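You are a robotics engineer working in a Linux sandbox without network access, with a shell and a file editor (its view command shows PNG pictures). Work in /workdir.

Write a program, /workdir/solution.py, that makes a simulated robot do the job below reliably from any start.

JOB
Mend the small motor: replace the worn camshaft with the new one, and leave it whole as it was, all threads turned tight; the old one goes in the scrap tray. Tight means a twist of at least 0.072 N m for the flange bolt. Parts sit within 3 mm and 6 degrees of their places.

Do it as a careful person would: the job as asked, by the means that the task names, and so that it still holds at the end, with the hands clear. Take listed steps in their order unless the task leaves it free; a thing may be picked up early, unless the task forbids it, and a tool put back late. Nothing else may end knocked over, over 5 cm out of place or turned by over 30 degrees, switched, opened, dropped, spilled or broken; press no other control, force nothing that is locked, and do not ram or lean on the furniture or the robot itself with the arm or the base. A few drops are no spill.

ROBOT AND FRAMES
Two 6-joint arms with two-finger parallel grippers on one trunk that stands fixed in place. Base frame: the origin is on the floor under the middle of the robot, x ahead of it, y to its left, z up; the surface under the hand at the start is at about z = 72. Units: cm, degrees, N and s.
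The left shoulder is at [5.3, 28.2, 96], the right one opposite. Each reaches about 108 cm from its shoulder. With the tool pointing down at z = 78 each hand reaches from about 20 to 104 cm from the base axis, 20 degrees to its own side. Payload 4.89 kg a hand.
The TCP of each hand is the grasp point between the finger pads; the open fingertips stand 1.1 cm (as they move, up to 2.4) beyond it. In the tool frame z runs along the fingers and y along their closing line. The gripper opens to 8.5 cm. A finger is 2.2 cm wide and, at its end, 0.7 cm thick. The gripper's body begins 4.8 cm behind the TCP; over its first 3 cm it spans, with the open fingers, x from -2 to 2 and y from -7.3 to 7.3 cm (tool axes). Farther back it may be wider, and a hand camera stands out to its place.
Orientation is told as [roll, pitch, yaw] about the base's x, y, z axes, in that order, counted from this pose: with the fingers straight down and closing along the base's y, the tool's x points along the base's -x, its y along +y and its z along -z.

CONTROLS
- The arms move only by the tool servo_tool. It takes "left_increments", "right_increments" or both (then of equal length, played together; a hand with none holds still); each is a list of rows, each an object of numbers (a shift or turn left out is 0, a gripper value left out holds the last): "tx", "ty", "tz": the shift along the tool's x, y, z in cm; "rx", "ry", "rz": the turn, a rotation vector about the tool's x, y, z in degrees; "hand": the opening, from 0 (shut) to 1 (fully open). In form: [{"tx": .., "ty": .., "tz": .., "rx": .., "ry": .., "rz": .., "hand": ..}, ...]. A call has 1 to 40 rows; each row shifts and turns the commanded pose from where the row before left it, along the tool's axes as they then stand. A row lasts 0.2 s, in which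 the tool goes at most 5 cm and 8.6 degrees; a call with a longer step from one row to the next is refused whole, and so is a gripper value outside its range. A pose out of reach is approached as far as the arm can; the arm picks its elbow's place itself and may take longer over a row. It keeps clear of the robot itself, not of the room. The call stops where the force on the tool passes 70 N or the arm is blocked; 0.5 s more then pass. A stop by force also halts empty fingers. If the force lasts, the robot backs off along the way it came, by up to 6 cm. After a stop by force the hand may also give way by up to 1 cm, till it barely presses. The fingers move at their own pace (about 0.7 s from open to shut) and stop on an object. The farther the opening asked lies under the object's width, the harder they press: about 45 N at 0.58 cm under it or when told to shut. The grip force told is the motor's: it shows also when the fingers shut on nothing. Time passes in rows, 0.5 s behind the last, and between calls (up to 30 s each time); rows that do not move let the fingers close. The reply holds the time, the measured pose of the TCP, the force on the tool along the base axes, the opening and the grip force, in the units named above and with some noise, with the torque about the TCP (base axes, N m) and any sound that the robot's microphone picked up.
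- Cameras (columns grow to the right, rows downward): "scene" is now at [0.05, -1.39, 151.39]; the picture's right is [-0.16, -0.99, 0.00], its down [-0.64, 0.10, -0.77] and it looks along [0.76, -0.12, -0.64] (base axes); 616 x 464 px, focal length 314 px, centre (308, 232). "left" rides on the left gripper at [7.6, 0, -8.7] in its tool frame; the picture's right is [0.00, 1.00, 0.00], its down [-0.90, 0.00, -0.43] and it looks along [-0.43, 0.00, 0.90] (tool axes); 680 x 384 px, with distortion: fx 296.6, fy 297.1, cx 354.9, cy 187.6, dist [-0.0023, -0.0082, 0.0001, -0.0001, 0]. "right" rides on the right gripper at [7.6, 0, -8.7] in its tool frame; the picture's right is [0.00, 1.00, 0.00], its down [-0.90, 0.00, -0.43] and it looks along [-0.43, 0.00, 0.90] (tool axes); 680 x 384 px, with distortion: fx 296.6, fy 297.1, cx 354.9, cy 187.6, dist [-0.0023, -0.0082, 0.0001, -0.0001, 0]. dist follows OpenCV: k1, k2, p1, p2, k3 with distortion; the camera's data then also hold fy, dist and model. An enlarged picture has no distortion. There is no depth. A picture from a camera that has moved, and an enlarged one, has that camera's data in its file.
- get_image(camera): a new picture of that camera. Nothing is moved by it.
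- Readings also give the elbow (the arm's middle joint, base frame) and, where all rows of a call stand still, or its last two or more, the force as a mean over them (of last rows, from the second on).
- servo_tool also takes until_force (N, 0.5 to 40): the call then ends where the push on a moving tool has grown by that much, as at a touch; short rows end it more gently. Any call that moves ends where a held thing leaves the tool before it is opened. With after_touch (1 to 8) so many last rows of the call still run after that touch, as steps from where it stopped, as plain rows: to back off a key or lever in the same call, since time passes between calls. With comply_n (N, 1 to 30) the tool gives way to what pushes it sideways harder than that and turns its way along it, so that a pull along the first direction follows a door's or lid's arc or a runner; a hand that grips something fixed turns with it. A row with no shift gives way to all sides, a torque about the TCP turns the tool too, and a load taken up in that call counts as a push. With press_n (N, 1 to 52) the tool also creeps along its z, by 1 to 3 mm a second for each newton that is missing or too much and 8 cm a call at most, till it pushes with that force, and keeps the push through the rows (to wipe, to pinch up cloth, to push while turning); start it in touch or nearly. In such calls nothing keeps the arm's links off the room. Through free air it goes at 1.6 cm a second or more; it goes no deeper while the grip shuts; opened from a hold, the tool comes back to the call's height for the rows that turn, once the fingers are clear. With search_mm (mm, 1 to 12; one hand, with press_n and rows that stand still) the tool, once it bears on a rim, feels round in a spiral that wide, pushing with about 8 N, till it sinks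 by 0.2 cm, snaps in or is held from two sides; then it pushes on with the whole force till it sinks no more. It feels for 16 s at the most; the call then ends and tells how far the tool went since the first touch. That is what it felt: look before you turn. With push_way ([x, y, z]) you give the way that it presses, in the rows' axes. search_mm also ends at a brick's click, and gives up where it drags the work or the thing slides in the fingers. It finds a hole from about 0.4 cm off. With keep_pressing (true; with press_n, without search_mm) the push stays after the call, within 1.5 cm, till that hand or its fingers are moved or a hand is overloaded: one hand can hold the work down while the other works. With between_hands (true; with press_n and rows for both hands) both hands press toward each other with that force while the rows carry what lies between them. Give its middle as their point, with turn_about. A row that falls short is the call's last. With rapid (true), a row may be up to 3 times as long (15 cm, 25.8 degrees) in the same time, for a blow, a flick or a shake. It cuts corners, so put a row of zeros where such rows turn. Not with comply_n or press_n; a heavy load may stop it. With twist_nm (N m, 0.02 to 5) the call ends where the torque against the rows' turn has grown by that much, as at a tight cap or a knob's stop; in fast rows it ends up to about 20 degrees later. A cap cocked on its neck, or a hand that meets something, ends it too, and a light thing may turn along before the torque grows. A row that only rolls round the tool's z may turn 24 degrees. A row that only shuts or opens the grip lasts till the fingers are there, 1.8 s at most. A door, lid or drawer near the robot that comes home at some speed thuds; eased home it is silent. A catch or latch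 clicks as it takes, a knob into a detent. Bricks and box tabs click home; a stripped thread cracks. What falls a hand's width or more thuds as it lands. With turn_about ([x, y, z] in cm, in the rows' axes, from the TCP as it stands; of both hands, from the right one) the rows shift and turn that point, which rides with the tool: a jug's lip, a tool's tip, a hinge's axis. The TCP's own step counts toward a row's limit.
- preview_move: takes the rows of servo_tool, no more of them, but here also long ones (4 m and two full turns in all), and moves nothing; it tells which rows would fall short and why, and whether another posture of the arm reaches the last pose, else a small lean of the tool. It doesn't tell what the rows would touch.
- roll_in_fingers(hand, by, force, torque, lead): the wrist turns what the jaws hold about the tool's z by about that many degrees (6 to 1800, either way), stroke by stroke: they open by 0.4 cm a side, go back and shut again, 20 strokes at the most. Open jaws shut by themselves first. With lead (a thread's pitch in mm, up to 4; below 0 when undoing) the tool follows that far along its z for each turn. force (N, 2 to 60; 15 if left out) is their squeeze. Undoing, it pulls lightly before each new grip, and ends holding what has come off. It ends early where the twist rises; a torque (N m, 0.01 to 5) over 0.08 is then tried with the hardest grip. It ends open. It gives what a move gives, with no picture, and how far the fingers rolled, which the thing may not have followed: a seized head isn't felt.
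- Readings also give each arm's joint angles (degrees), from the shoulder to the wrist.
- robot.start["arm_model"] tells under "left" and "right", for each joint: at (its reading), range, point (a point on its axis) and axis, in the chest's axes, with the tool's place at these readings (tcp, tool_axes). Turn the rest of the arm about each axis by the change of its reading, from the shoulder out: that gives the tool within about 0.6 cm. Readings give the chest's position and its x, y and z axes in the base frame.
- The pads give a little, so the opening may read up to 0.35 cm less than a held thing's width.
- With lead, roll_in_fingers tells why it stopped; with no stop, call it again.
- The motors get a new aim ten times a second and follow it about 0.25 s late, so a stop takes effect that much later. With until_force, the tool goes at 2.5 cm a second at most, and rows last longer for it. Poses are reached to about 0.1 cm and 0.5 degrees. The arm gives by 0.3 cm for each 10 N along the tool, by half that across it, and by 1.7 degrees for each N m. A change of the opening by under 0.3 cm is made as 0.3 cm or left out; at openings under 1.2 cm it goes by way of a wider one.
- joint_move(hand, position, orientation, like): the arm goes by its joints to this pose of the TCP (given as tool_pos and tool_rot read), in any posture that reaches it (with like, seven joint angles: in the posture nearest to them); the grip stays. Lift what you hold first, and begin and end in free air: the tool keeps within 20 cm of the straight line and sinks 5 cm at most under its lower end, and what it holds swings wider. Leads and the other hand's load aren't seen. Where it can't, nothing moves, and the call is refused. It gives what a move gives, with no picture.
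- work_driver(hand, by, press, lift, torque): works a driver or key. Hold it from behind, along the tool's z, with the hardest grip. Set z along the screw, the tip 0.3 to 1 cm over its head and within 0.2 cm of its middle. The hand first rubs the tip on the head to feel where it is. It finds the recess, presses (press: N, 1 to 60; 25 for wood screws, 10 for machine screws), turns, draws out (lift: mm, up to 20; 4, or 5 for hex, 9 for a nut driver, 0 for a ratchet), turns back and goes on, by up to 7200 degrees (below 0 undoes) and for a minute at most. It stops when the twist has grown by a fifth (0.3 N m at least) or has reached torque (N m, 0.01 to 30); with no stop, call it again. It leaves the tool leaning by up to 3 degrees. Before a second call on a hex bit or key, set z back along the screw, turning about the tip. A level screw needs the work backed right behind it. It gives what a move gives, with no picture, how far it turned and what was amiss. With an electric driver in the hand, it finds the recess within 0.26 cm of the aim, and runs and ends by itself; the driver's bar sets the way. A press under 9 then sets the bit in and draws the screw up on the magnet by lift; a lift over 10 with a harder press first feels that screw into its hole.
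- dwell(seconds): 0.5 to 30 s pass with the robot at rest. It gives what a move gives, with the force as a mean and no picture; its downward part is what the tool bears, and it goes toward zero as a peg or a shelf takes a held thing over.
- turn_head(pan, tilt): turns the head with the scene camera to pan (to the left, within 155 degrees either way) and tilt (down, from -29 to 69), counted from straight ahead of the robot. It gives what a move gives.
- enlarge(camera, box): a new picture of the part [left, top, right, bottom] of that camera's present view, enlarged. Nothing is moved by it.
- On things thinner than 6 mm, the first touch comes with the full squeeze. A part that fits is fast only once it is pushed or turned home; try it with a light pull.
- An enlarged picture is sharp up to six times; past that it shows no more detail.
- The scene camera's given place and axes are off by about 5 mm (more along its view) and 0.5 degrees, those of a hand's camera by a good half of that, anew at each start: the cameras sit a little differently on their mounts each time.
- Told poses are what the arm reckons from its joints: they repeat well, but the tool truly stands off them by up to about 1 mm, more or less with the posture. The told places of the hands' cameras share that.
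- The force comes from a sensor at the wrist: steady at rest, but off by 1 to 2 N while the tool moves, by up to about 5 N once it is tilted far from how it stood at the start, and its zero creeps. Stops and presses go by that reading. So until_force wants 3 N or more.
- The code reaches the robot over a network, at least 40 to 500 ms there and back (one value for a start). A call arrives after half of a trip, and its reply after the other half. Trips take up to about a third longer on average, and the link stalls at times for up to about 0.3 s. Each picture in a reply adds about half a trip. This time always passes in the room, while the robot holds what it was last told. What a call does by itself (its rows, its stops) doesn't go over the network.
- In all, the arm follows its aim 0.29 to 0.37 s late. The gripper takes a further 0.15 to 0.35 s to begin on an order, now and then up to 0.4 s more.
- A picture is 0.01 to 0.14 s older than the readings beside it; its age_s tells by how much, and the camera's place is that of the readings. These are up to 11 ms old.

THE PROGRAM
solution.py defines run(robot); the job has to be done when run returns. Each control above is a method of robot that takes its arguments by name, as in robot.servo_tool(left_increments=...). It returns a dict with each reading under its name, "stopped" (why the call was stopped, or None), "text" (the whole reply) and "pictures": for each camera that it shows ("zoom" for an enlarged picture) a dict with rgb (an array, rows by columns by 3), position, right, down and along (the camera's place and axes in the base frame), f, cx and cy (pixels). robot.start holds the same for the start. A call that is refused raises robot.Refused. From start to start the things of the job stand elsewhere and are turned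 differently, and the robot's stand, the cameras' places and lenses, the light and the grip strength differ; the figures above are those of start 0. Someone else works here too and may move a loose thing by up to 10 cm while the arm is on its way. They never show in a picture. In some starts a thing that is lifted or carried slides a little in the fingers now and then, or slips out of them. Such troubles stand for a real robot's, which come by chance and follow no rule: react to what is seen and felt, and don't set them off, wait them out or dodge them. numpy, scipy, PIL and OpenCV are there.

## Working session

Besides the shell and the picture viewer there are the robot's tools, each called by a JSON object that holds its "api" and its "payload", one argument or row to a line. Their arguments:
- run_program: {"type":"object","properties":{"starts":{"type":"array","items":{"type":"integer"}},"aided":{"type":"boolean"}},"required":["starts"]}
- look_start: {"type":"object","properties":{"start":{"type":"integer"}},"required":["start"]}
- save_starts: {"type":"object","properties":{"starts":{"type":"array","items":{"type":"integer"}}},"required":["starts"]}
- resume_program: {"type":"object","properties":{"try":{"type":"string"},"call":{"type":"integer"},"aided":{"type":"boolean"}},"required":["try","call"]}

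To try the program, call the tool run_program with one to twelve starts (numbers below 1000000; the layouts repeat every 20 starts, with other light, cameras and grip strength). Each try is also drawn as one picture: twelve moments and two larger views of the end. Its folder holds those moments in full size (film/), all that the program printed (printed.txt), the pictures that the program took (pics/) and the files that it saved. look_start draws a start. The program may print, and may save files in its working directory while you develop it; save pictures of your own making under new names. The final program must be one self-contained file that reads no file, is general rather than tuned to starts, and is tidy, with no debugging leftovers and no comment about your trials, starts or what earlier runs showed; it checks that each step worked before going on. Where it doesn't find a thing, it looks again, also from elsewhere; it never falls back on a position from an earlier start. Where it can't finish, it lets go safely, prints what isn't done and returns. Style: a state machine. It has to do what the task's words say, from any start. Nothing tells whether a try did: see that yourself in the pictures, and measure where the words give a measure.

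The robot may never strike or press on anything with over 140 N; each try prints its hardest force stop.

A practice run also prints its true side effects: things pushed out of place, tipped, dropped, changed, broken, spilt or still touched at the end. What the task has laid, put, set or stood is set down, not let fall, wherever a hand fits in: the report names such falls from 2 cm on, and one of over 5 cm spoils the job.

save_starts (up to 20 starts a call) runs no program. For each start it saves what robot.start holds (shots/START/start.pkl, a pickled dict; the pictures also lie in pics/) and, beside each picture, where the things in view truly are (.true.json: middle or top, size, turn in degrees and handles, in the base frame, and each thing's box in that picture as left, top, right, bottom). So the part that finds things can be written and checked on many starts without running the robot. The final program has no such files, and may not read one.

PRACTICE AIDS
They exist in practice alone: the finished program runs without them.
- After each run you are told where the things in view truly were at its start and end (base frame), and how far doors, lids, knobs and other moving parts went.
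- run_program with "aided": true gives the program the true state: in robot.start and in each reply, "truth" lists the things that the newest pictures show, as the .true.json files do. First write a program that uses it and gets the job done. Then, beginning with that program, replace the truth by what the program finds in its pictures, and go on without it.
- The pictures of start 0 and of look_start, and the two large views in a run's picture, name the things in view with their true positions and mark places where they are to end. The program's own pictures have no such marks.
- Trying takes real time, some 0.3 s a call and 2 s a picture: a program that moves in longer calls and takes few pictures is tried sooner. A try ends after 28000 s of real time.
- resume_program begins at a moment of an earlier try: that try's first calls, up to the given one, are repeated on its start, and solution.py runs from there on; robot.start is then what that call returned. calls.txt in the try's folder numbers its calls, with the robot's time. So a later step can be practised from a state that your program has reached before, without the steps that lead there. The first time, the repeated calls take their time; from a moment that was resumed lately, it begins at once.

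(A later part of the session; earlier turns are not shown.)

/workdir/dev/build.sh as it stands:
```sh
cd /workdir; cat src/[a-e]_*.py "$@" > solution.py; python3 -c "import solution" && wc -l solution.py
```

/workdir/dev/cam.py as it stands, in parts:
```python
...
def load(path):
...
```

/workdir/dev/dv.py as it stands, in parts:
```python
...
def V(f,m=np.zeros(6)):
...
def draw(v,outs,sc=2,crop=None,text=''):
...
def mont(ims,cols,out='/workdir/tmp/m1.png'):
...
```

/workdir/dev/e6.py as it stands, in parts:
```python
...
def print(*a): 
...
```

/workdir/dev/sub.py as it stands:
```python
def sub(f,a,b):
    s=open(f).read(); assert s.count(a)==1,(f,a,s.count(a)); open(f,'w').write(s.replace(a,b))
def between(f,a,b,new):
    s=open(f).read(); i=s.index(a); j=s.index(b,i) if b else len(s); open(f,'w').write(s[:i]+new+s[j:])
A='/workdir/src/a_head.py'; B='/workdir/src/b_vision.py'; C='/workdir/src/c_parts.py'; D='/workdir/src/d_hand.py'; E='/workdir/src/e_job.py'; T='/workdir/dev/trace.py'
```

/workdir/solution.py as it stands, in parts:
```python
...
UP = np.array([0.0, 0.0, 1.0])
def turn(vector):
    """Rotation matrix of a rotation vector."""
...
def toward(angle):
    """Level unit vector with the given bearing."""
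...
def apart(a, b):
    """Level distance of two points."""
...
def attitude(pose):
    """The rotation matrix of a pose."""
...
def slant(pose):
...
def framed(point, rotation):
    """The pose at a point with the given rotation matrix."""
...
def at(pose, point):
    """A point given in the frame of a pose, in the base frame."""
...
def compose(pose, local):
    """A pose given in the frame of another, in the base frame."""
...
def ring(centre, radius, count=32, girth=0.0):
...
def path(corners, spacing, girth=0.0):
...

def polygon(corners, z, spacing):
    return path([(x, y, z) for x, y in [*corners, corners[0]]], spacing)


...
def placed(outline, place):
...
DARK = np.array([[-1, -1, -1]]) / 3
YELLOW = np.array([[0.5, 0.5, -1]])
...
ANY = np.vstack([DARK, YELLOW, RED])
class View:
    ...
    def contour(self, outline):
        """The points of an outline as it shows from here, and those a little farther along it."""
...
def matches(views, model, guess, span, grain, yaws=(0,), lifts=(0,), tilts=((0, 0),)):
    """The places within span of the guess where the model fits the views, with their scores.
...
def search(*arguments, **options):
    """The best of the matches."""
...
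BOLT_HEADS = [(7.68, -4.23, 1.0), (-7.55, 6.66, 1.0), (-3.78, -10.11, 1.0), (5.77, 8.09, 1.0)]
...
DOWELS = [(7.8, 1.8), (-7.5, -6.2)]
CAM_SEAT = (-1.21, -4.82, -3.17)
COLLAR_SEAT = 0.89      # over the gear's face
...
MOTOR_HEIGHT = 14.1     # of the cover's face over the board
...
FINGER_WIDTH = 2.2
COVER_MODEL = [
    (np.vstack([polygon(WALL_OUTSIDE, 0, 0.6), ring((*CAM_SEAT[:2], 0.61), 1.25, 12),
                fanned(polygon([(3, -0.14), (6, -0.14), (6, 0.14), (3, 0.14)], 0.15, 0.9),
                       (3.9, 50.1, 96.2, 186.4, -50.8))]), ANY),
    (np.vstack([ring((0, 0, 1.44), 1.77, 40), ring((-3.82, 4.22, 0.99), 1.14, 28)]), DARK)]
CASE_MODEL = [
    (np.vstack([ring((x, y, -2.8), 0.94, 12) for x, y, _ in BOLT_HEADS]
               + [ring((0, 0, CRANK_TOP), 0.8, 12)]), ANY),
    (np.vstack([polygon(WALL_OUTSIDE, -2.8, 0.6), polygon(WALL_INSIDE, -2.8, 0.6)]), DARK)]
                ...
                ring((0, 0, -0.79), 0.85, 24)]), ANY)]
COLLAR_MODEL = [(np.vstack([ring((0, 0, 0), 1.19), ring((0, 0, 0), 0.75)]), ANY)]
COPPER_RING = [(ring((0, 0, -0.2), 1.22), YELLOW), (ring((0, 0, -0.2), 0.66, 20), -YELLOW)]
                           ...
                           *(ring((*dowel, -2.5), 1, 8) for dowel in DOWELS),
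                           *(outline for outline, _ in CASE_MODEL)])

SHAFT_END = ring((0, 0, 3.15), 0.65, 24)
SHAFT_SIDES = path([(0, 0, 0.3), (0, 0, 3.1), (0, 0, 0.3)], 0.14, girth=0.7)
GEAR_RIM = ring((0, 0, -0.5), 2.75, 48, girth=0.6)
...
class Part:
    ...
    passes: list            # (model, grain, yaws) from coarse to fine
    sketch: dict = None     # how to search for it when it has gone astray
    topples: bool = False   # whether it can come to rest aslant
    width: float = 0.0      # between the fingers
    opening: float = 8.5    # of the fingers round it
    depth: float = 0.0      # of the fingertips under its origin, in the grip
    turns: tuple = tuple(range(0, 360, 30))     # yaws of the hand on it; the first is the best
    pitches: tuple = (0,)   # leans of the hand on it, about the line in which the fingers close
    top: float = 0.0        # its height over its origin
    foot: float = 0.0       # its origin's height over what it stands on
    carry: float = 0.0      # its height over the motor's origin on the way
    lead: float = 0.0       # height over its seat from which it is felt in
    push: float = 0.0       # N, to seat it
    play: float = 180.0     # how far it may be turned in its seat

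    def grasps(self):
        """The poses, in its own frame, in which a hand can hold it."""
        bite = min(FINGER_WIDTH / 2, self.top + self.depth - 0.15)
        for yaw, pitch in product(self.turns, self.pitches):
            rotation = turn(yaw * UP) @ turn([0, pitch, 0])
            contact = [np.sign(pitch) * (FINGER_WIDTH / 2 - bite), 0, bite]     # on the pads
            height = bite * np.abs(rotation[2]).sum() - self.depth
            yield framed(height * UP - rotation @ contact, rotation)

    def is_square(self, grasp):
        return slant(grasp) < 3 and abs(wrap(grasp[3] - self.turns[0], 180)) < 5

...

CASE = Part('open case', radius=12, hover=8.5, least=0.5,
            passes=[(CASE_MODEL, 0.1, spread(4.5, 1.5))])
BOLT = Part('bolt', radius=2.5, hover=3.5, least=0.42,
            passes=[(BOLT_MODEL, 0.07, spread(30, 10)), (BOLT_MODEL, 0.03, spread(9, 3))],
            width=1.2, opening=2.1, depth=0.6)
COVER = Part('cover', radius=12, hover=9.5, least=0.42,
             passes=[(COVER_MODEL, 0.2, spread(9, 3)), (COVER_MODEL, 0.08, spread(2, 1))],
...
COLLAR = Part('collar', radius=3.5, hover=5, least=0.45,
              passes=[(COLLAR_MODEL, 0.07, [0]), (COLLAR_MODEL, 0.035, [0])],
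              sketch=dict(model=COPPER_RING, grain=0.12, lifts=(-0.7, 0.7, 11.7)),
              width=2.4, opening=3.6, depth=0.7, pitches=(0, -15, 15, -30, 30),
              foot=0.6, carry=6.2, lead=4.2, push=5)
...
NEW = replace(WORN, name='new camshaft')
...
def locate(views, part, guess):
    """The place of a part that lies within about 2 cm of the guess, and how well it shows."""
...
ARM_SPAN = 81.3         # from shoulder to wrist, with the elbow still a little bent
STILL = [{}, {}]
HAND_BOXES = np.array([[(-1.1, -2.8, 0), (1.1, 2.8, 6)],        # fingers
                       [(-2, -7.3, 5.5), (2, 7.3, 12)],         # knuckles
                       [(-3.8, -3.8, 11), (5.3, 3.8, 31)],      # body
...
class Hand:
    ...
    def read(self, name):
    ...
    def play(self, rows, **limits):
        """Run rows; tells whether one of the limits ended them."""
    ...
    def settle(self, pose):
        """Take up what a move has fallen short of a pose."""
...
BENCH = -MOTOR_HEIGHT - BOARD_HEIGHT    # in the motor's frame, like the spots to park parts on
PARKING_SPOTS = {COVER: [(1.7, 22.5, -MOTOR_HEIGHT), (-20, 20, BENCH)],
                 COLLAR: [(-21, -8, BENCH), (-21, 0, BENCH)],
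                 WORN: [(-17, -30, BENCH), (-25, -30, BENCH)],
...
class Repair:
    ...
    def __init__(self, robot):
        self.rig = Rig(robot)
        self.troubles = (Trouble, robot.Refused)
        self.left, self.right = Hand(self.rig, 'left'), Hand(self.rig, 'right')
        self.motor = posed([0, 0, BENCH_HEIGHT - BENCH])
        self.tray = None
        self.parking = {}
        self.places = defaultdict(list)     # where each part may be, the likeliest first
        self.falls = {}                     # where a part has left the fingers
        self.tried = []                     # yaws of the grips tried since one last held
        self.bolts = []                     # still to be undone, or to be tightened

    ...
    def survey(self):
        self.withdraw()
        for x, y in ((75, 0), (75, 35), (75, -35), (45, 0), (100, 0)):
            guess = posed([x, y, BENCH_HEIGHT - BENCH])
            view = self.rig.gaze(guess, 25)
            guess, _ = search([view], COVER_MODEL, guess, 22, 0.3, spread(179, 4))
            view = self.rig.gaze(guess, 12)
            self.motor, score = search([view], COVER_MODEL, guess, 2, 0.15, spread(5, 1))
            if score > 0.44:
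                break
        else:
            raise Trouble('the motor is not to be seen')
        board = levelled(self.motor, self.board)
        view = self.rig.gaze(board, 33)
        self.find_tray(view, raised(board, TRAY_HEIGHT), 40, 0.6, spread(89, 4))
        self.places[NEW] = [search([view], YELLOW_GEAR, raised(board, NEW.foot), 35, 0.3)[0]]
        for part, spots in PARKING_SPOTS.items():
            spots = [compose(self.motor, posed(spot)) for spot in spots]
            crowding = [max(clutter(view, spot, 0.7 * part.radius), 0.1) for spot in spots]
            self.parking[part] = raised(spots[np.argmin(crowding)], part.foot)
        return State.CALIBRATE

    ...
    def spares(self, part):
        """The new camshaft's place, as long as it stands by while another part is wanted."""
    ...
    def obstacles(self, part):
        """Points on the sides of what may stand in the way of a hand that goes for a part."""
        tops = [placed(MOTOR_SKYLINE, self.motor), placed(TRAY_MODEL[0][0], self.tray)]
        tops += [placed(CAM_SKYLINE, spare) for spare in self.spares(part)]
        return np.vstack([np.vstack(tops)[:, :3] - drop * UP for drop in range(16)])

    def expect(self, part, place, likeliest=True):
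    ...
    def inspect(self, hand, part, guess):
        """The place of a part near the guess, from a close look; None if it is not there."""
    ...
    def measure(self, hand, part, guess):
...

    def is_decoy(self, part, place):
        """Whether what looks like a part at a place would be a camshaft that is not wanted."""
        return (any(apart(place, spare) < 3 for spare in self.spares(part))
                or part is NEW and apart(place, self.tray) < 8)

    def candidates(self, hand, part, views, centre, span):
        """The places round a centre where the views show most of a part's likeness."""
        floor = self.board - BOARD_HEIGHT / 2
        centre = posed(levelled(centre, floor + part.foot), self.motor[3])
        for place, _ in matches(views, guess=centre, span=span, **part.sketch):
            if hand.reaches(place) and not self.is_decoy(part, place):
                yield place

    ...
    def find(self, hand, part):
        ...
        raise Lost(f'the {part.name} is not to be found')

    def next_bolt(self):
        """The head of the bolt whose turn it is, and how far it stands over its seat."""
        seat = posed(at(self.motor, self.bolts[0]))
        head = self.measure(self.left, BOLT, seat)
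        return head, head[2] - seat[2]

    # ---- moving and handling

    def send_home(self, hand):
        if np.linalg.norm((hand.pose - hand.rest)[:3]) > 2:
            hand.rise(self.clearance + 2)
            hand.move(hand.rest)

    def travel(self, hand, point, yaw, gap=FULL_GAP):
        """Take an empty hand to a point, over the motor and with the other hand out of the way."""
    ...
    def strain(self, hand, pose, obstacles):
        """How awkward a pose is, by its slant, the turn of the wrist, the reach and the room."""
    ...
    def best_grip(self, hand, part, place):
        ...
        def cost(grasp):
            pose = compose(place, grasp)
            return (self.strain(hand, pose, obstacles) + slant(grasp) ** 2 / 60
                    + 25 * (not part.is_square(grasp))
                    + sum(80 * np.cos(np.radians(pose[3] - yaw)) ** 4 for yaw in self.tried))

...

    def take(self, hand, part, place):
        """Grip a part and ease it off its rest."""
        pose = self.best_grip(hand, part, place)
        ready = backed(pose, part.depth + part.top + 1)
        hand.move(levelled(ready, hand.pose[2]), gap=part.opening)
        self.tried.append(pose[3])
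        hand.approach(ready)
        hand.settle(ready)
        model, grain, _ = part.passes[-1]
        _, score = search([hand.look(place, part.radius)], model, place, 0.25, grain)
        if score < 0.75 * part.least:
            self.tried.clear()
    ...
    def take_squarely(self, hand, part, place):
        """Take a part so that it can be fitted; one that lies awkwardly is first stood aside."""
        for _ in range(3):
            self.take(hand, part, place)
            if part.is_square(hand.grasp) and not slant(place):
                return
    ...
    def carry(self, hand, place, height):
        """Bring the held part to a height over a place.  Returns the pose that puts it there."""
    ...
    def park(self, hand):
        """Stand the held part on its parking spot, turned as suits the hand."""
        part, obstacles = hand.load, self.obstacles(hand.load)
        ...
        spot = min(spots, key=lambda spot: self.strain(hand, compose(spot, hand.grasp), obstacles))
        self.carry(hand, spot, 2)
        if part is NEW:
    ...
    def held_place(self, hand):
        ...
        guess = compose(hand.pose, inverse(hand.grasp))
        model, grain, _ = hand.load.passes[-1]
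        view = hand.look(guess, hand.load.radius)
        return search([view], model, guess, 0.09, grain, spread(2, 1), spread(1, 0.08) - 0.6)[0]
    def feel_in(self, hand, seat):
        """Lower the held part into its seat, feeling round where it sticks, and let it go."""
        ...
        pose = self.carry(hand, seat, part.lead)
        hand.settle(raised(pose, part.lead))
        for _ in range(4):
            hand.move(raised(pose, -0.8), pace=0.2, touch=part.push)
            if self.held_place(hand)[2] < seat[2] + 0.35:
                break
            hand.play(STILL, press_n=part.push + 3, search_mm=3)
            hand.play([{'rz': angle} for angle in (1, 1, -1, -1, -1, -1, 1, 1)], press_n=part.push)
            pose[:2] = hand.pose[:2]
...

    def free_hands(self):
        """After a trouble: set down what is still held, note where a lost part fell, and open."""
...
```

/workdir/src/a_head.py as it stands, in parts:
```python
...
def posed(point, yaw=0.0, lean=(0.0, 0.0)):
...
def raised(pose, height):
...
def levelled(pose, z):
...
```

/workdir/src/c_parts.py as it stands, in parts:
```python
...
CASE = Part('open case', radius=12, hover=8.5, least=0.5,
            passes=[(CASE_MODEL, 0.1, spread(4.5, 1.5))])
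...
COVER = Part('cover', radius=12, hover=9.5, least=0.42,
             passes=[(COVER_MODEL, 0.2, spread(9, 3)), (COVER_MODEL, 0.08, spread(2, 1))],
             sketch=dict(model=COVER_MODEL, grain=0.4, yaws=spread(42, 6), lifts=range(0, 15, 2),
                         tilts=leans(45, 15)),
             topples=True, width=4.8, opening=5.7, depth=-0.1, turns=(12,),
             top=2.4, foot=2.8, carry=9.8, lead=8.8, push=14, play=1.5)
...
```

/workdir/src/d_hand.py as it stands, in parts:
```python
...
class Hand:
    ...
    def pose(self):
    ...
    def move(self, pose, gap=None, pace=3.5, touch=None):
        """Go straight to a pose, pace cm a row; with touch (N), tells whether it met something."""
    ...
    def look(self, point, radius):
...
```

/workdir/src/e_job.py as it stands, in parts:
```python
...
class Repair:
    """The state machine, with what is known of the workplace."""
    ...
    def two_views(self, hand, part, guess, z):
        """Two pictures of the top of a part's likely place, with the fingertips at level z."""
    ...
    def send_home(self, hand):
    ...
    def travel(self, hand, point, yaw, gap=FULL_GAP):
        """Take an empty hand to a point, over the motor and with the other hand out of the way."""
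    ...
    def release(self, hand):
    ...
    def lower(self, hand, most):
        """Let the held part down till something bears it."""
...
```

```bash
cd /workdir; mkdir -p tmp/keep; cp -r runs/017_start104/pics tmp/keep/017pics; python3 - <<'E'
import cv2,numpy as np
a=cv2.imread('runs/017_start104/pics/466_left.png'); b=cv2.imread('runs/017_start104/pics/468_scene.png')
m=np.zeros((464,680+616,3),np.uint8); m[:384,:680]=a; m[:,680:]=b; cv2.imwrite('tmp/m1.png',m)
E
grep -h -A14 "== REMOVE_COVER" runs/012_start4/log.txt | cut -c1-220; grep -h -B12 "== REMOVE_COLLAR" runs/012_start4/log.txt | cut -c1-220;  grep -h -A8 "== FIT_COVER" runs/012_start*/log.txt | grep "LOCATE cover" | cut -c1-200; grep -h -A16 "== FIT_COVER" runs/012_start*/log.txt | grep "LOCATE cover" | cut -c1-200
```

```text
[476] == REMOVE_COVER
[477]    l move<travel 1 [81.09 14.11 93] [46.4 0.4 0.4] F [0.3 -0.3 -1] T -0.03 gap 2.09  
[481]    l move<travel 18 [75.37 5.91 96.18] [-67.4 -0.1 -0.2] F [0.7 -0.2 -0.5] T -0.03 gap 8.41  
[482]    l look<inspect 2 [75.38 5.91 96.17] [-67.3 -0.1 -0.2] F [0.8 -0.3 -0.4] T -0.03 gap 8.41  
[487]    l move<travel 16 [75.27 5.9 96.21] [32 -0.1 0.1] F [0.4 -0.2 0.1] T -0.01 gap 8.41  
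[488]    l look<inspect 2 [75.27 5.9 96.21] [32 -0.1 0.1] F [0.4 -0.1 -0.1] T 0.0 gap 8.41  
[488] LOCATE cover [75.36 5.94 87.67 -0.17] d [0.06 -0.02 0.05 -0.21] score 0.65 err[0.06 -0.06 0.07 -0.17] tilt 0 1.4s
[492]    l move<take 6 [75.37 6 96.19] [11.9 -0.1 0.1] F [0.6 -0.3 -0.5] T -0.03 gap 5.71  
[494]    l move<take 6 [75.39 5.92 91.06] [12 -0 -0.3] F [0.5 0 0] T -0.03 gap 5.71  
[495]    l look<take 2 [75.38 5.92 91.06] [12 -0 -0.3] F [0.2 0.1 -0.2] T -0.03 gap 5.71  
[495] SEARCH take [75.36 5.94 87.67 -0.17] d [0 0 0 0] score 0.59 
[497]    l move<take 7 [75.38 5.93 88.3] [12 -0 0.2] F [0.3 -0.7 -0.1] T -0.01 gap 5.68 {'until_force': 5} 
[500]    l move<take 7 [75.37 5.95 87.7] [11.6 0 -0.1] F [0.6 -0.2 0.1] T -0.04 gap 5.71 {'until_force': 3} 
[502]    l grip<take 1 [75.36 5.96 87.72] [11.6 0 -0.1] F [0.5 -0.2 -0.3] T -0.09 gap 4.73  
[505]    l move<take 13 [75.42 5.97 90.65] [11.6 0 -0.1] F [0.3 -0.4 -6.6] T -0.01 gap 4.73 {'until_force': 15} 
[495]    l look<take 2 [75.38 5.92 91.06] [12 -0 -0.3] F [0.2 0.1 -0.2] T -0.03 gap 5.71  
[495] SEARCH take [75.36 5.94 87.67 -0.17] d [0 0 0 0] score 0.59 
[497]    l move<take 7 [75.38 5.93 88.3] [12 -0 0.2] F [0.3 -0.7 -0.1] T -0.01 gap 5.68 {'until_force': 5} 
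[500]    l move<take 7 [75.37 5.95 87.7] [11.6 0 -0.1] F [0.6 -0.2 0.1] T -0.04 gap 5.71 {'until_force': 3} 
[502]    l grip<take 1 [75.36 5.96 87.72] [11.6 0 -0.1] F [0.5 -0.2 -0.3] T -0.09 gap 4.73  
[505]    l move<take 13 [75.42 5.97 90.65] [11.6 0 -0.1] F [0.3 -0.4 -6.6] T -0.01 gap 4.73 {'until_force': 15} 
[508]    l move<take 8 [75.33 5.93 97.58] [11.6 0 -0.1] F [0.5 0 -6.2] T -0.03 gap 4.73  
[511]    l move<carry 15 [76.93 27.92 97.63] [12.9 0.3 -0.1] F [0.6 -0.5 -5.9] T 0.0 gap 4.73  
[515]    l move<carry 13 [76.86 27.86 78.29] [12.9 -0.2 -0.1] F [0.8 -0.4 -6.1] T -0.02 gap 4.73  
[519]    l move<set_down 27 [76.88 27.86 76.47] [12.9 -0.1 -0.1] F [0.9 -0.5 -5] T 0.0 gap 4.73 {'until_force': 4} stopped in row 16 (left hand): force
[520]    l grip<release 1 [76.89 27.86 76.48] [12.4 -0.2 -0.1] F [0.3 -0.4 0.3] T 0.0 gap 5.77  
[522]    l move<set_down 6 [76.84 27.85 80.74] [12.4 -0.2 -0.1] F [0.6 -0.3 -0.8] T -0.02 gap 5.77  
[522] == REMOVE_COLLAR
[792] LOCATE cover [71.33 33.18 76.28 -1.12] d [0.09 0.06 -0.02 -0.12] score 0.75 err[0.02 -0.02 -0.02 -0.12] tilt 0 1.5s
[953] LOCATE cover [72.7 33.14 76.35 0.03] d [-0.1 -0.01 0.05 0.03] score 0.67 err[-0 -0.06 0.05 0.03] tilt 0 1.4s
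[1016] LOCATE cover [80.33 28.48 76.27 -1.12] d [0.09 0.01 -0.03 -0.12] score 0.76 err[0.01 -0.02 -0.03 -0.12] tilt 0 1.4s
[839] LOCATE cover [72.44 22.34 76.3 0.02] d [-0.06 -0.01 -0 0.02] score 0.74 err[0.04 -0.06 -0 0.02] tilt 0 1.6s
[822] LOCATE cover [74.88 27.34 76.31 0.83] d [0.07 0.01 0.01 -0.17] score 0.73 err[-0 -0.06 0.01 -0.17] tilt 0 1.0s
[974] LOCATE cover [75.35 28.58 76.22 0.07] d [0.15 -0.07 -0.08 0.07] score 0.75 err[-0.05 -0.12 -0.08 0.07] tilt 0 1.3s
[1030] LOCATE cover [75.36 28.68 76.21 0.66] d [-0.06 0.11 0.79 0.61] score 0.76 err[-0.03 -0.02 -0.09 -0.34] tilt 0 1.4s
[891] LOCATE cover [76.84 27.88 76.34 0.8] d [-0.07 -0.05 0.04 -0.2] score 0.76 err[0.06 -0.02 0.04 -0.2] tilt 0 1.5s
[939] LOCATE cover [76.82 27.92 76.35 2.56] d [0 0.03 0.75 2.71] score 0.75 err[0.07 -0.07 0.05 -0.44] tilt 0 1.3s
[899] LOCATE cover [75.53 27.69 76.33 -1] d [0.09 -0.03 0.03 0] score 0.78 err[0.11 -0.02 0.03 0] tilt 0 1.4s
[970] LOCATE cover [77.49 29.12 76.29 0.11] d [0.04 0.02 -0.01 0.11] score 0.72 err[-0.01 -0.08 -0.01 0.11] tilt 0 1.1s
[858] LOCATE cover [74.86 27.29 76.33 3.33] d [0.09 -0.07 0.03 0.33] score 0.75 err[0.01 -0 0.03 0.33] tilt 0 1.4s
[870] LOCATE cover [76.06 28.02 76.31 0.09] d [-0.04 -0.03 0.01 0.09] score 0.73 err[-0.04 0.02 0.01 0.09] tilt 0 1.4s
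[798] LOCATE cover [76.71 29.11 76.28 -1.27] d [-0.08 -0.1 -0.02 -0.27] score 0.81 err[-0 0.01 -0.02 -0.27] tilt 0 1.5s
```

View /workdir/tmp/m1.png

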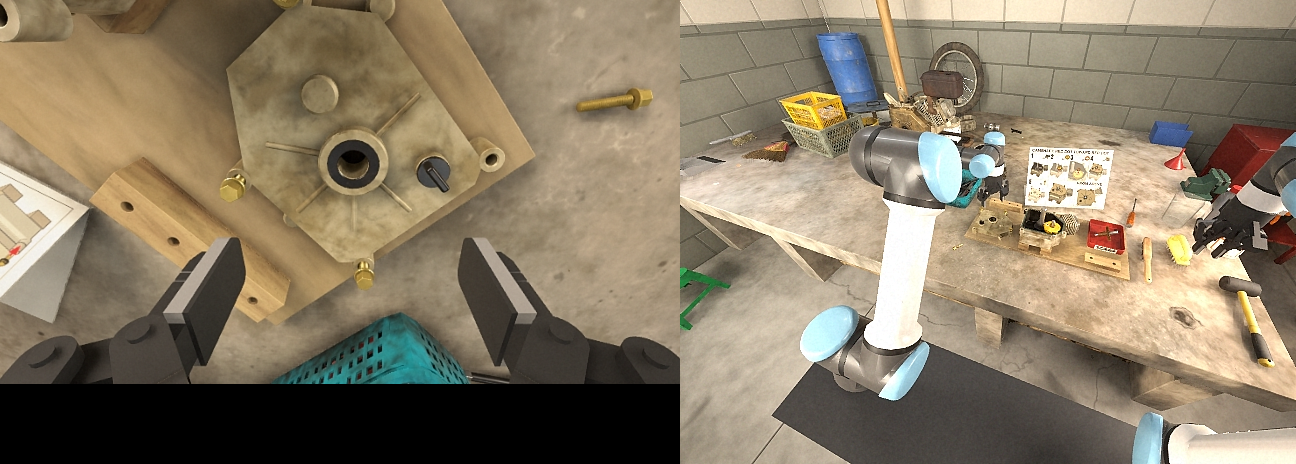

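```bash
cd /workdir; cat > tmp/p1.py <<'E'
def run(robot):
    import types
    st=dict(robot.start); st['pictures']={c:robot.get_image(camera=c)['pictures'][c] for c in('left','right','scene')}
    class R:
        start=st
        def __getattr__(s,n): return getattr(robot,n)
    job=Repair(R()); job.motor=posed([75.3,6,87.6]); h=job.left
    p=posed([59.2,39.2,72.7])
    for yaw,z in((0,80),(90,77),(-90,77)):
        job.travel(h,levelled(p,z),yaw); h.look(p,3.5)
E
sh dev/build.sh tmp/p1.py
```

```text
1270 solution.py
```

{"api": "resume_program", "payload": {
  "try": "016_start104",
  "call": 414,
  "aided": true
}}

```text
start 104: the program ran to its end; ended at 868 s after 16 calls; force stops 0; side effects: none; picture: runs/018_start104/film.png
truly, at the start (base frame, cm): new camshaft middle [70.5, -17.5, 78.7], turned 10.0 degrees; side cover middle [75.4, 5.0, 87.4], turned -90.0 degrees; flange bolt middle [67.8, 12.6, 86.1], turned -90.0 degrees; flange bolt middle [71.5, -4.1, 86.1], turned -90.0 degrees; flange bolt middle [83.0, 1.8, 86.1], turned -90.0 degrees; flange bolt middle [81.1, 14.1, 86.1], turned -90.0 degrees; scrap tray top [86.5, -23.2, 73.9], turned -90.0 degrees; small motor middle [76.5, 2.4, 82.7], turned -90.0 degrees; engine board middle [81.5, 3.0, 74.4], turned -90.0 degrees
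truly, at the end (base frame, cm): new camshaft middle [74.1, 1.1, 82.9], turned 76.0 degrees; thrust collar middle [74.1, 1.1, 85.0], turned -91.0 degrees; side cover middle [77.1, 27.6, 76.1], turned -90.0 degrees; flange bolt middle [59.2, 39.2, 72.7], turned -115.0 degrees; flange bolt middle [73.3, 18.6, 75.9], turned 179.0 degrees; flange bolt middle [84.7, 24.5, 75.9], turned -75.0 degrees; flange bolt middle [82.7, 36.8, 75.9], turned -54.0 degrees; worn camshaft middle [86.7, -23.0, 76.5], turned -106.0 degrees; scrap tray top [86.5, -23.2, 73.9], turned -90.0 degrees; extension bar middle [83.2, 65.3, 72.9], turned -90.0 degrees; 12 mm tee wrench middle [97.8, 53.2, 78.2], turned -92.0 degrees; pliers middle [97.3, 49.4, 73.8], turned 2.0 degrees; spanner middle [97.2, 49.9, 77.8], turned 178.0 degrees; small screwdriver middle [97.1, 57.8, 74.3], turned 1.0 degrees; small motor middle [76.5, 2.4, 82.7], turned -90.0 degrees; spanner middle [95.8, 51.9, 74.7], turned -13.0 degrees
```

```bash
cd /workdir; sh dev/build.sh; cp -r runs/018_start104/pics tmp/keep/018pics; ls runs/018*/pics | grep png | tr '\n' ' '; python3 - <<'E'
import cv2,numpy as np,glob
ims=[cv2.imread(f) for f in sorted(glob.glob('/workdir/tmp/keep/018pics/*zoom.png'))]; print([i.shape for i in ims])
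ims=[cv2.resize(i,(680,384)) for i in ims]
cv2.imwrite('/workdir/tmp/m1.png',np.vstack([np.hstack(ims[:2]),np.hstack([ims[2],ims[2]*0])]))
E
```

```text
1260 solution.py
467_left.png 468_left.png 469_right.png 470_scene.png 475_zoom.png 480_zoom.png 483_zoom.png [(385, 680, 3), (385, 680, 3), (385, 680, 3)]
```

View /workdir/tmp/m1.png

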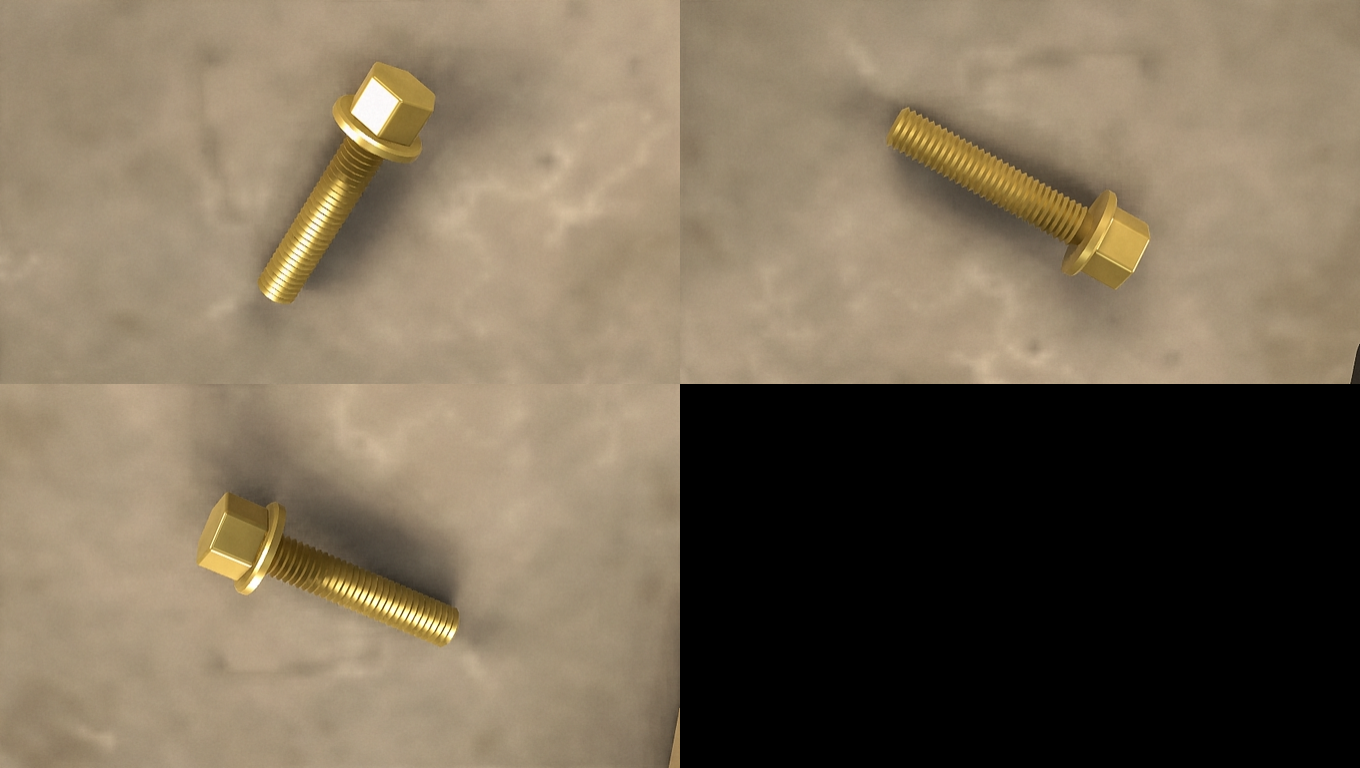

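```bash
cd /workdir; cat > tmp/p1.py <<'E'
def run(robot):
    def show(n):
        r=robot.get_image(camera='scene')
        print(n,r['clock'],[(t['centre'],t.get('tilt')) for t in r.get('truth') or [] if 'bolt' in t['name'] and 'centre' in t])
    robot.turn_head(pan=20,tilt=45); show('first')
    st=dict(robot.start); st['pictures']={c:robot.get_image(camera=c)['pictures'][c] for c in('left','right','scene')}
    class R:
        start=st
        def __getattr__(s,n): return getattr(robot,n)
    job=Repair(R()); job.motor=posed([75.3,6,87.6]); h=job.left
    job.two_views(h,CASE,job.motor,96); show('over case')
    job.travel(h,posed([77,28.6,93]),-40); show('over cover')
    job.travel(h,posed([77,28.6,86]),-40); show('low')
    robot.dwell(seconds=2); show('later')
E
sh dev/build.sh tmp/p1.py
```

```text
1274 solution.py
```

{"api": "resume_program", "payload": {
  "try": "016_start104",
  "call": 399,
  "aided": true
}}

```text
start 104: the program crashed; ended at 807 s after 2 calls; force stops 0; side effects: none; picture: runs/019_start104/film.png
truly, at the start (base frame, cm): new camshaft middle [70.5, -17.5, 78.7], turned 10.0 degrees; side cover middle [75.4, 5.0, 87.4], turned -90.0 degrees; flange bolt middle [67.8, 12.6, 86.1], turned -90.0 degrees; flange bolt middle [71.5, -4.1, 86.1], turned -90.0 degrees; flange bolt middle [83.0, 1.8, 86.1], turned -90.0 degrees; flange bolt middle [81.1, 14.1, 86.1], turned -90.0 degrees; scrap tray top [86.5, -23.2, 73.9], turned -90.0 degrees; small motor middle [76.5, 2.4, 82.7], turned -90.0 degrees; engine board middle [81.5, 3.0, 74.4], turned -90.0 degrees
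truly, at the end (base frame, cm): new camshaft middle [74.1, 1.1, 82.9], turned 76.0 degrees; thrust collar middle [74.1, 1.1, 85.0], turned -91.0 degrees; side cover middle [77.1, 27.6, 76.1], turned -90.0 degrees; flange bolt middle [59.2, 39.2, 72.7], turned -115.0 degrees; flange bolt middle [73.3, 18.6, 75.9], turned 179.0 degrees; flange bolt middle [84.7, 24.5, 75.9], turned -75.0 degrees; flange bolt middle [82.7, 36.8, 75.9], turned -54.0 degrees; worn camshaft middle [86.7, -23.0, 76.5], turned -106.0 degrees; scrap tray top [86.5, -23.2, 73.9], turned -90.0 degrees; small motor middle [76.5, 2.4, 82.7], turned -90.0 degrees; engine board middle [81.5, 3.0, 74.4], turned -90.0 degrees; scrap tray middle [86.5, -23.2, 75.1], turned -90.0 degrees; camshaft leaflet middle [114.5, -0.3, 85.3], turned -75.0 degrees
Traceback (most recent call last):
  File "solution.py", line 1265, in run
    robot.turn_head(pan=20,tilt=45); show('first')
                                     ~~~~^^^^^^^^^
  File "solution.py", line 1264, in show
    print(n,r['clock'],[(t['centre'],t.get('tilt')) for t in r.get('truth') or [] if 'bolt' in t['name'] and 'centre' in t])
            ~^^^^^^^^^
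KeyError: 'clock'
```

```bash
cd /workdir; sh dev/build.sh
```

```text
1260 solution.py
```

```bash
cd /workdir; sed -n '249,264p' runs/016_start104/calls.txt | tr '\n' ';'; cat > tmp/p1.py <<'E'
def run(robot):
    def show(n):
        for c in('scene','left'):
            r=robot.get_image(camera=c)
            print(n,c,[(t['name'][-5:],t['centre'],t.get('tilt')) for t in r.get('truth') or [] if ('bolt' in t['name'] or 'cover' in t['name']) and 'centre' in t])
    robot.turn_head(pan=20,tilt=45); show('first')
    st=dict(robot.dwell(seconds=0.5)); st['pictures']={c:robot.get_image(camera=c)['pictures'][c] for c in('left','right','scene')}
    class R:
        start=st
        def __getattr__(s,n): return getattr(robot,n)
    job=Repair(R()); job.motor=posed([75.3,6,87.6]); h=job.left; h.load=COVER
    print(h.pose.round(2))
    job.lower(h,4); show('lowered'); job.release(h); show('released')
    h.move(raised(h.pose,4.3),pace=1.5); show('up'); job.send_home(h); show('home')
E
sh dev/build.sh tmp/p1.py
```

```text
249 483.6 s get_image;250 485.9 s servo_tool;251 488.2 s servo_tool;252 490.2 s servo_tool;253 493.5 s servo_tool;254 495.9 s servo_tool;255 499.6 s servo_tool;256 502.9 s servo_tool;257 506.9 s servo_tool;258 508.2 s servo_tool;259 510.1 s servo_tool;260 512.4 s servo_tool;261 515.3 s servo_tool;262 519.7 s servo_tool;263 520.8 s servo_tool;264 520.9 s get_image;1274 solution.py
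```

{"api": "resume_program", "payload": {
  "try": "016_start104",
  "call": 256,
  "aided": true
}}

```text
start 104: the program ran to its end; ended at 518 s after 20 calls; force stops 0; side effects: none; picture: runs/020_start104/film.png
truly, at the start (base frame, cm): new camshaft middle [70.5, -17.5, 78.7], turned 10.0 degrees; side cover middle [75.4, 5.0, 87.4], turned -90.0 degrees; flange bolt middle [67.8, 12.6, 86.1], turned -90.0 degrees; flange bolt middle [71.5, -4.1, 86.1], turned -90.0 degrees; flange bolt middle [83.0, 1.8, 86.1], turned -90.0 degrees; flange bolt middle [81.1, 14.1, 86.1], turned -90.0 degrees; scrap tray top [86.5, -23.2, 73.9], turned -90.0 degrees; small motor middle [76.5, 2.4, 82.7], turned -90.0 degrees; engine board middle [81.5, 3.0, 74.4], turned -90.0 degrees
truly, at the end (base frame, cm): new camshaft middle [70.5, -17.5, 78.7], turned 10.0 degrees; thrust collar middle [74.1, 1.2, 85.0], turned -90.0 degrees; side cover middle [77.1, 27.6, 76.1], turned -90.0 degrees; flange bolt middle [62.9, 40.1, 72.7], turned 150.0 degrees; flange bolt middle [73.3, 18.6, 75.9], turned 179.0 degrees; flange bolt middle [82.7, 36.8, 75.9], turned -54.0 degrees; worn camshaft middle [74.1, 1.2, 82.9], turned 76.0 degrees; scrap tray top [86.5, -23.2, 73.9], turned -90.0 degrees; wire brush middle [79.0, -40.0, 74.0], turned -6.0 degrees
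first scene [('cover', [77.0, 27.6, 78.2], 0), (' bolt', [69.5, 35.4, 96.0], 0), (' bolt', [73.3, 18.6, 76.9], 0), (' bolt', [84.7, 24.5, 76.9], 0), (' bolt', [82.7, 36.8, 76.9], 0)]
first left [('cover', [77.0, 27.6, 78.2], 0), (' bolt', [69.5, 35.4, 96.0], 0), (' bolt', [73.3, 18.6, 76.9], 0), (' bolt', [82.7, 36.8, 76.9], 0)]
[76.93 28.59 78.43 12.2  -0.12  0.08]
lowered scene [('cover', [77.1, 27.6, 76.1], 0), (' bolt', [73.3, 18.6, 75.9], 0)]
lowered left [('cover', [77.1, 27.6, 76.1], 0), (' bolt', [73.3, 18.6, 75.9], 0)]
released scene [('cover', [77.1, 27.6, 76.1], 0), (' bolt', [73.3, 18.6, 75.9], 0)]
released left [('cover', [77.1, 27.6, 76.1], 0), (' bolt', [73.3, 18.6, 75.9], 0), (' bolt', [84.7, 24.5, 75.9], 0)]
up scene [('cover', [77.1, 27.6, 76.1], 0), (' bolt', [73.3, 18.6, 75.9], 0), (' bolt', [84.7, 24.5, 75.9], 0)]
up left [('cover', [77.1, 27.6, 76.1], 0), (' bolt', [73.3, 18.6, 75.9], 0)]
home scene [('cover', [77.1, 27.6, 76.1], 0), (' bolt', [73.3, 18.6, 75.9], 0)]
home left [('cover', [77.1, 27.6, 76.1], 0), (' bolt', [62.7, 40.2, 72.7], 83), (' bolt', [73.3, 18.6, 75.9], 0), (' bolt', [82.7, 36.8, 75.9], 0)]
```

```bash
cd /workdir; sh dev/build.sh
```

```text
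1260 solution.py
```

```bash
cd /workdir; python3 - <<'X'
exec(open('dev/sub.py').read())
sub(C,"""COLLAR_MODEL = [""","""HOLE_MODEL = [(ring((0, 0, 0), 0.44, 24), DARK), (ring((0, 0, 0), 0.94, 24), ANY)]
WHOLE_BOLT = [
    (np.vstack([tube(-4.9, -1, 0.39), tube(-0.8, 0, 0.65)]), YELLOW),
    (np.vstack([ring((0, 0, 0), 0.63, 12), ring((0, 0, -0.87), 0.78, 20, girth=0.08),
                ring((0, 0, -4.93), 0.35, 8)]), ANY)]
COLLAR_MODEL = [""")
sub(C,"path([(0, 0, 0.3), (0, 0, 3.1), (0, 0, 0.3)], 0.14, girth=0.7)","tube(0.3, 3.1, 0.7)")
sub(A,"""def polygon(""","""def tube(low, high, radius):
    return path([low * UP, high * UP, low * UP], 0.14, radius)


def polygon(""")
sub(C,"""                           *(outline for outline, _ in CASE_MODEL)])
""","""                           *(outline for outline, _ in CASE_MODEL)])
COVER_SKYLINE = np.vstack([*(ring((x, y, 2), 0.7, 6) for x, y, _ in [*BOLT_HEADS, FILLER_CAP]),
                           *(outline for outline, _ in COVER_MODEL)])
""")
sub(C,"ring((-3.82, 4.22, 0.99), 1.14, 28)","ring(FILLER_CAP, 1.14, 28)")
sub(C,"""CAM_SEAT = (""","""FILLER_CAP = (-3.82, 4.22, 0.99)
CAM_SEAT = (""")
sub(C,"""    top: float = 0.0  ""","""    cant: float = 90.0      # how far that line may be off level
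    top: float = 0.0  """)
sub(C,"""    carry: float = 0.0 ""","""    repose: float = 0.0     # its slant there
    carry: float = 0.0 """)
sub(C,"its origin's height over what it stands on","its origin's height over a parking spot")
between(C,"    def grasps(self):","    def is_square",'''    def grasps(self, place):
        """The poses, in its own frame, in which a hand can take it from a place."""
        for yaw, pitch in product(self.turns, self.pitches):
            rotation = turn(yaw * UP) @ turn([0, pitch, 0])
            if abs(attitude(place)[2] @ rotation[:, 1]) <= np.radians(self.cant):
                yield framed(self.fingertips(rotation, np.sign(pitch)), rotation)

    def fingertips(self, rotation, side):
        """Where they are in a grasp that is pitched to one side."""
        bite = min(FINGER_WIDTH / 2, self.top + self.depth - 0.15)
        contact = [side * (FINGER_WIDTH / 2 - bite), 0, bite]       # on the pads
        return (bite * np.abs(rotation[2]).sum() - self.depth) * UP - rotation @ contact

''')
sub(C,'''

CASE = Part(''','''

class FlangeBolt(Part):
    """A bolt out of its hole.  It is held by its flange, with a corner of the slanted pads."""

    def fingertips(self, rotation, side):
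        return -self.depth * UP - rotation @ [side * (0.5 - FINGER_WIDTH / 2), 0, 0.5]

    def is_square(self, grasp):
        return slant(grasp) < 50


CASE = Part(''')
sub(C,"""COVER = Part(""","""HOLE = Part('bolt or its hole', radius=2.5, hover=4.5, least=0.55,
            passes=[(HOLE_MODEL, 0.07, [0]), (HOLE_MODEL, 0.03, [0])])
STRAY = FlangeBolt('stray bolt', radius=6, hover=5, least=0.5,
                   passes=[(WHOLE_BOLT, 0.12, [0]), (WHOLE_BOLT, 0.045, [0])],
                   sketch=dict(model=WHOLE_BOLT, grain=0.15, lifts=(-0.7, 0.7, 3.2, 4.7),
                               tilts=[(0, 0)] + [83 * toward(way)[:2] for way in range(0, 360, 8)]),
                   topples=True, width=1.65, opening=2.9, depth=0.87,
                   turns=tuple(range(0, 360, 4)), pitches=(0, -45, 45, -83, 83), cant=2.1,
                   top=0.5, foot=0.95, repose=83, carry=11.5, lead=3.3, push=3.5)
COVER = Part(""")

sub(E,"""                 COLLAR: [(-21""","""                 STRAY: [(0, 20, -MOTOR_HEIGHT), (-20, 20, BENCH)],
                 COLLAR: [(-21""")
sub(E,"compose(self.motor, posed(spot)) for spot","compose(self.motor, posed(spot, 0, (0, -part.repose))) for spot")
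sub(E,"# yaws of the grips tried since one last held","# the grips tried since one last held")
sub(E,"""        return np.vstack([np.vstack(tops)""","""        tops += [placed(COVER_SKYLINE, self.motor)] if part is STRAY else []
        return np.vstack([np.vstack(tops)""")
between(E,"    def next_bolt(self):","    # ---- moving and handling",'''    def next_bolt(self):
        """The head of the bolt whose turn it is, and how far it stands over its seat."""
        seat = posed(at(self.motor, self.bolts[0]))
        head = self.inspect(self.left, BOLT, seat)
        if head is None:
            self.restore_bolt(self.measure(self.left, HOLE, levelled(seat, self.motor[2])))
            head = self.measure(self.left, BOLT, seat)
        return head, head[2] - seat[2]

''')
between(E,"            return (self.strain(hand, pose, obstacles) + slant(grasp)","    def take(self",'''            likeness = sum(np.cos(np.radians(pose[3] - other[3])) ** 4
                           for other in self.tried if slant(pose - other) < 25)
            return (self.strain(hand, pose, obstacles) + slant(grasp) ** 2 / 60
                    + 25 * (not part.is_square(grasp)) + 80 * likeness)

        obstacles = self.obstacles(part)
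        return compose(place, min(part.grasps(place), key=cost))

    def easiest(self, hand, places):
        """That one of some places, alike but for their yaw, which suits the loaded hand best."""
        obstacles = self.obstacles(hand.load)
        obstacles = obstacles[apart(obstacles.T, places[0]) > 3.5]
        strains = [self.strain(hand, compose(place, hand.grasp), obstacles) for place in places]
        return places[np.argmin(strains)]

''')
sub(E,"self.tried.append(pose[3])","self.tried.append(pose)")
sub(E,"if part.is_square(hand.grasp) and not slant(place):","if part.is_square(hand.grasp) and slant(place) <= part.repose + 5:")
sub(E,"is first stood aside","is first put aside")
between(E,'''        """Stand the held part on its parking spot''',"        self.carry(hand, spot, 2)",'''        """Put the held part on its parking spot, turned as suits the hand."""
        part, spot = hand.load, self.parking[hand.load]
        spot = self.easiest(hand, [posed(spot, spot[3] + yaw - part.turns[0], spot[4:])
                                   for yaw in part.turns])
''')
sub(E,'''        model, grain, _ = hand.load.passes[-1]
''','''        if slant(hand.pose) > 20:       # the camera does not show its height then
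            return guess
        model, grain, _ = hand.load.passes[-1]
''')
sub(E,"hand.play(STILL, press_n=part.push + 3, search_mm=3)","hand.play(STILL, press_n=part.push + 3, search_mm=3, push_way=down)")
sub(E,"""            hand.play([{'rz': angle} for angle in (1, 1, -1, -1, -1, -1, 1, 1)], press_n=part.push)""",
"""            hand.play(WIGGLE, press_n=part.push, push_way=down)""")
sub(E,"""        hand.settle(raised(pose, part.lead))
""","""        hand.settle(raised(pose, part.lead))
        down = (-UP @ hand.axes).tolist()
""")
sub(D,"""STILL = [{}, {}]
""","""STILL = [{}, {}]
WIGGLE = [{'rz': angle} for angle in (1, 1, -1, -1, -1, -1, 1, 1)]
""")
sub(E,'''    def free_hands(self):''','''    def restore_bolt(self, hole):
        """Fetch a bolt that has left the cover and stand it in its hole."""
        hand = self.left
        self.expect(STRAY, self.parking[STRAY], likeliest=False)
        self.take_squarely(hand, STRAY, self.find(hand, STRAY))
        seats = [posed(raised(hole, 2.4), yaw) for yaw in STRAY.turns]
        self.feel_in(hand, self.easiest(hand, seats))

    def free_hands(self):''')
between(E,"    def is_decoy(self","    def candidates",'''    def is_decoy(self, part, place):
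        """Whether what looks like a part at a place would be another of its kind."""
        return (any(apart(place, spare) < 3 for spare in self.spares(part))
                or part is NEW and apart(place, self.tray) < 8
                or part is STRAY and place[2] > self.motor[2] and slant(place) < 45)

''')
X
sh dev/build.sh; awk 'length>100' solution.py; cat > tmp/t7.py <<'E'
exec(open('/workdir/dev/dv.py').read())
K='/workdir/tmp/keep/018pics/'
ov=V(K+'467_left.png'); t=time.time()
ims=[]
ms=list(islice(matches([ov],guess=posed([68,32,73.7]),span=14,**STRAY.sketch),5)); print(time.time()-t)
for p,s in ms: print(p,s)
vs=[V(K+f'{n}_zoom.png') for n in (475,480,483)]
for pair in (vs[:2],vs[1:],vs[::2]):
    t=time.time(); p,s=locate(pair,STRAY,ms[0][0]); print(p,slant(p),s,at(p,-2.45*UP),time.time()-t)
    ims+=[draw(v,[np.c_[v.contour(placed(o,p))[0]] for o,_ in WHOLE_BOLT],sc=1) for v in pair]
mont(ims[2:],2)
print(search([ov],HOLE_MODEL,posed([69.5,35.3,76.3]),1,0.03))
E
python3 tmp/t7.py
```

```text
Traceback (most recent call last):
  File "<stdin>", line 9, in <module>
  File "<string>", line 2, in sub
AssertionError: ('/workdir/src/a_head.py', 'def polygon(', 0)
Traceback (most recent call last):
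  File "<string>", line 1, in <module>
    import solution
  File "/workdir/solution.py", line 343, in <module>
    (np.vstack([tube(-4.9, -1, 0.39), tube(-0.8, 0, 0.65)]), YELLOW),
                ^^^^
NameError: name 'tube' is not defined. Did you mean: 'tuple'?
Traceback (most recent call last):
  File "/workdir/tmp/t7.py", line 1, in <module>
    exec(open('/workdir/dev/dv.py').read())
    ~~~~^^^^^^^^^^^^^^^^^^^^^^^^^^^^^^^^^^^
  File "<string>", line 2, in <module>
  File "<string>", line 36, in <module>
NameError: name 'tube' is not defined. Did you mean: 'tuple'?
```

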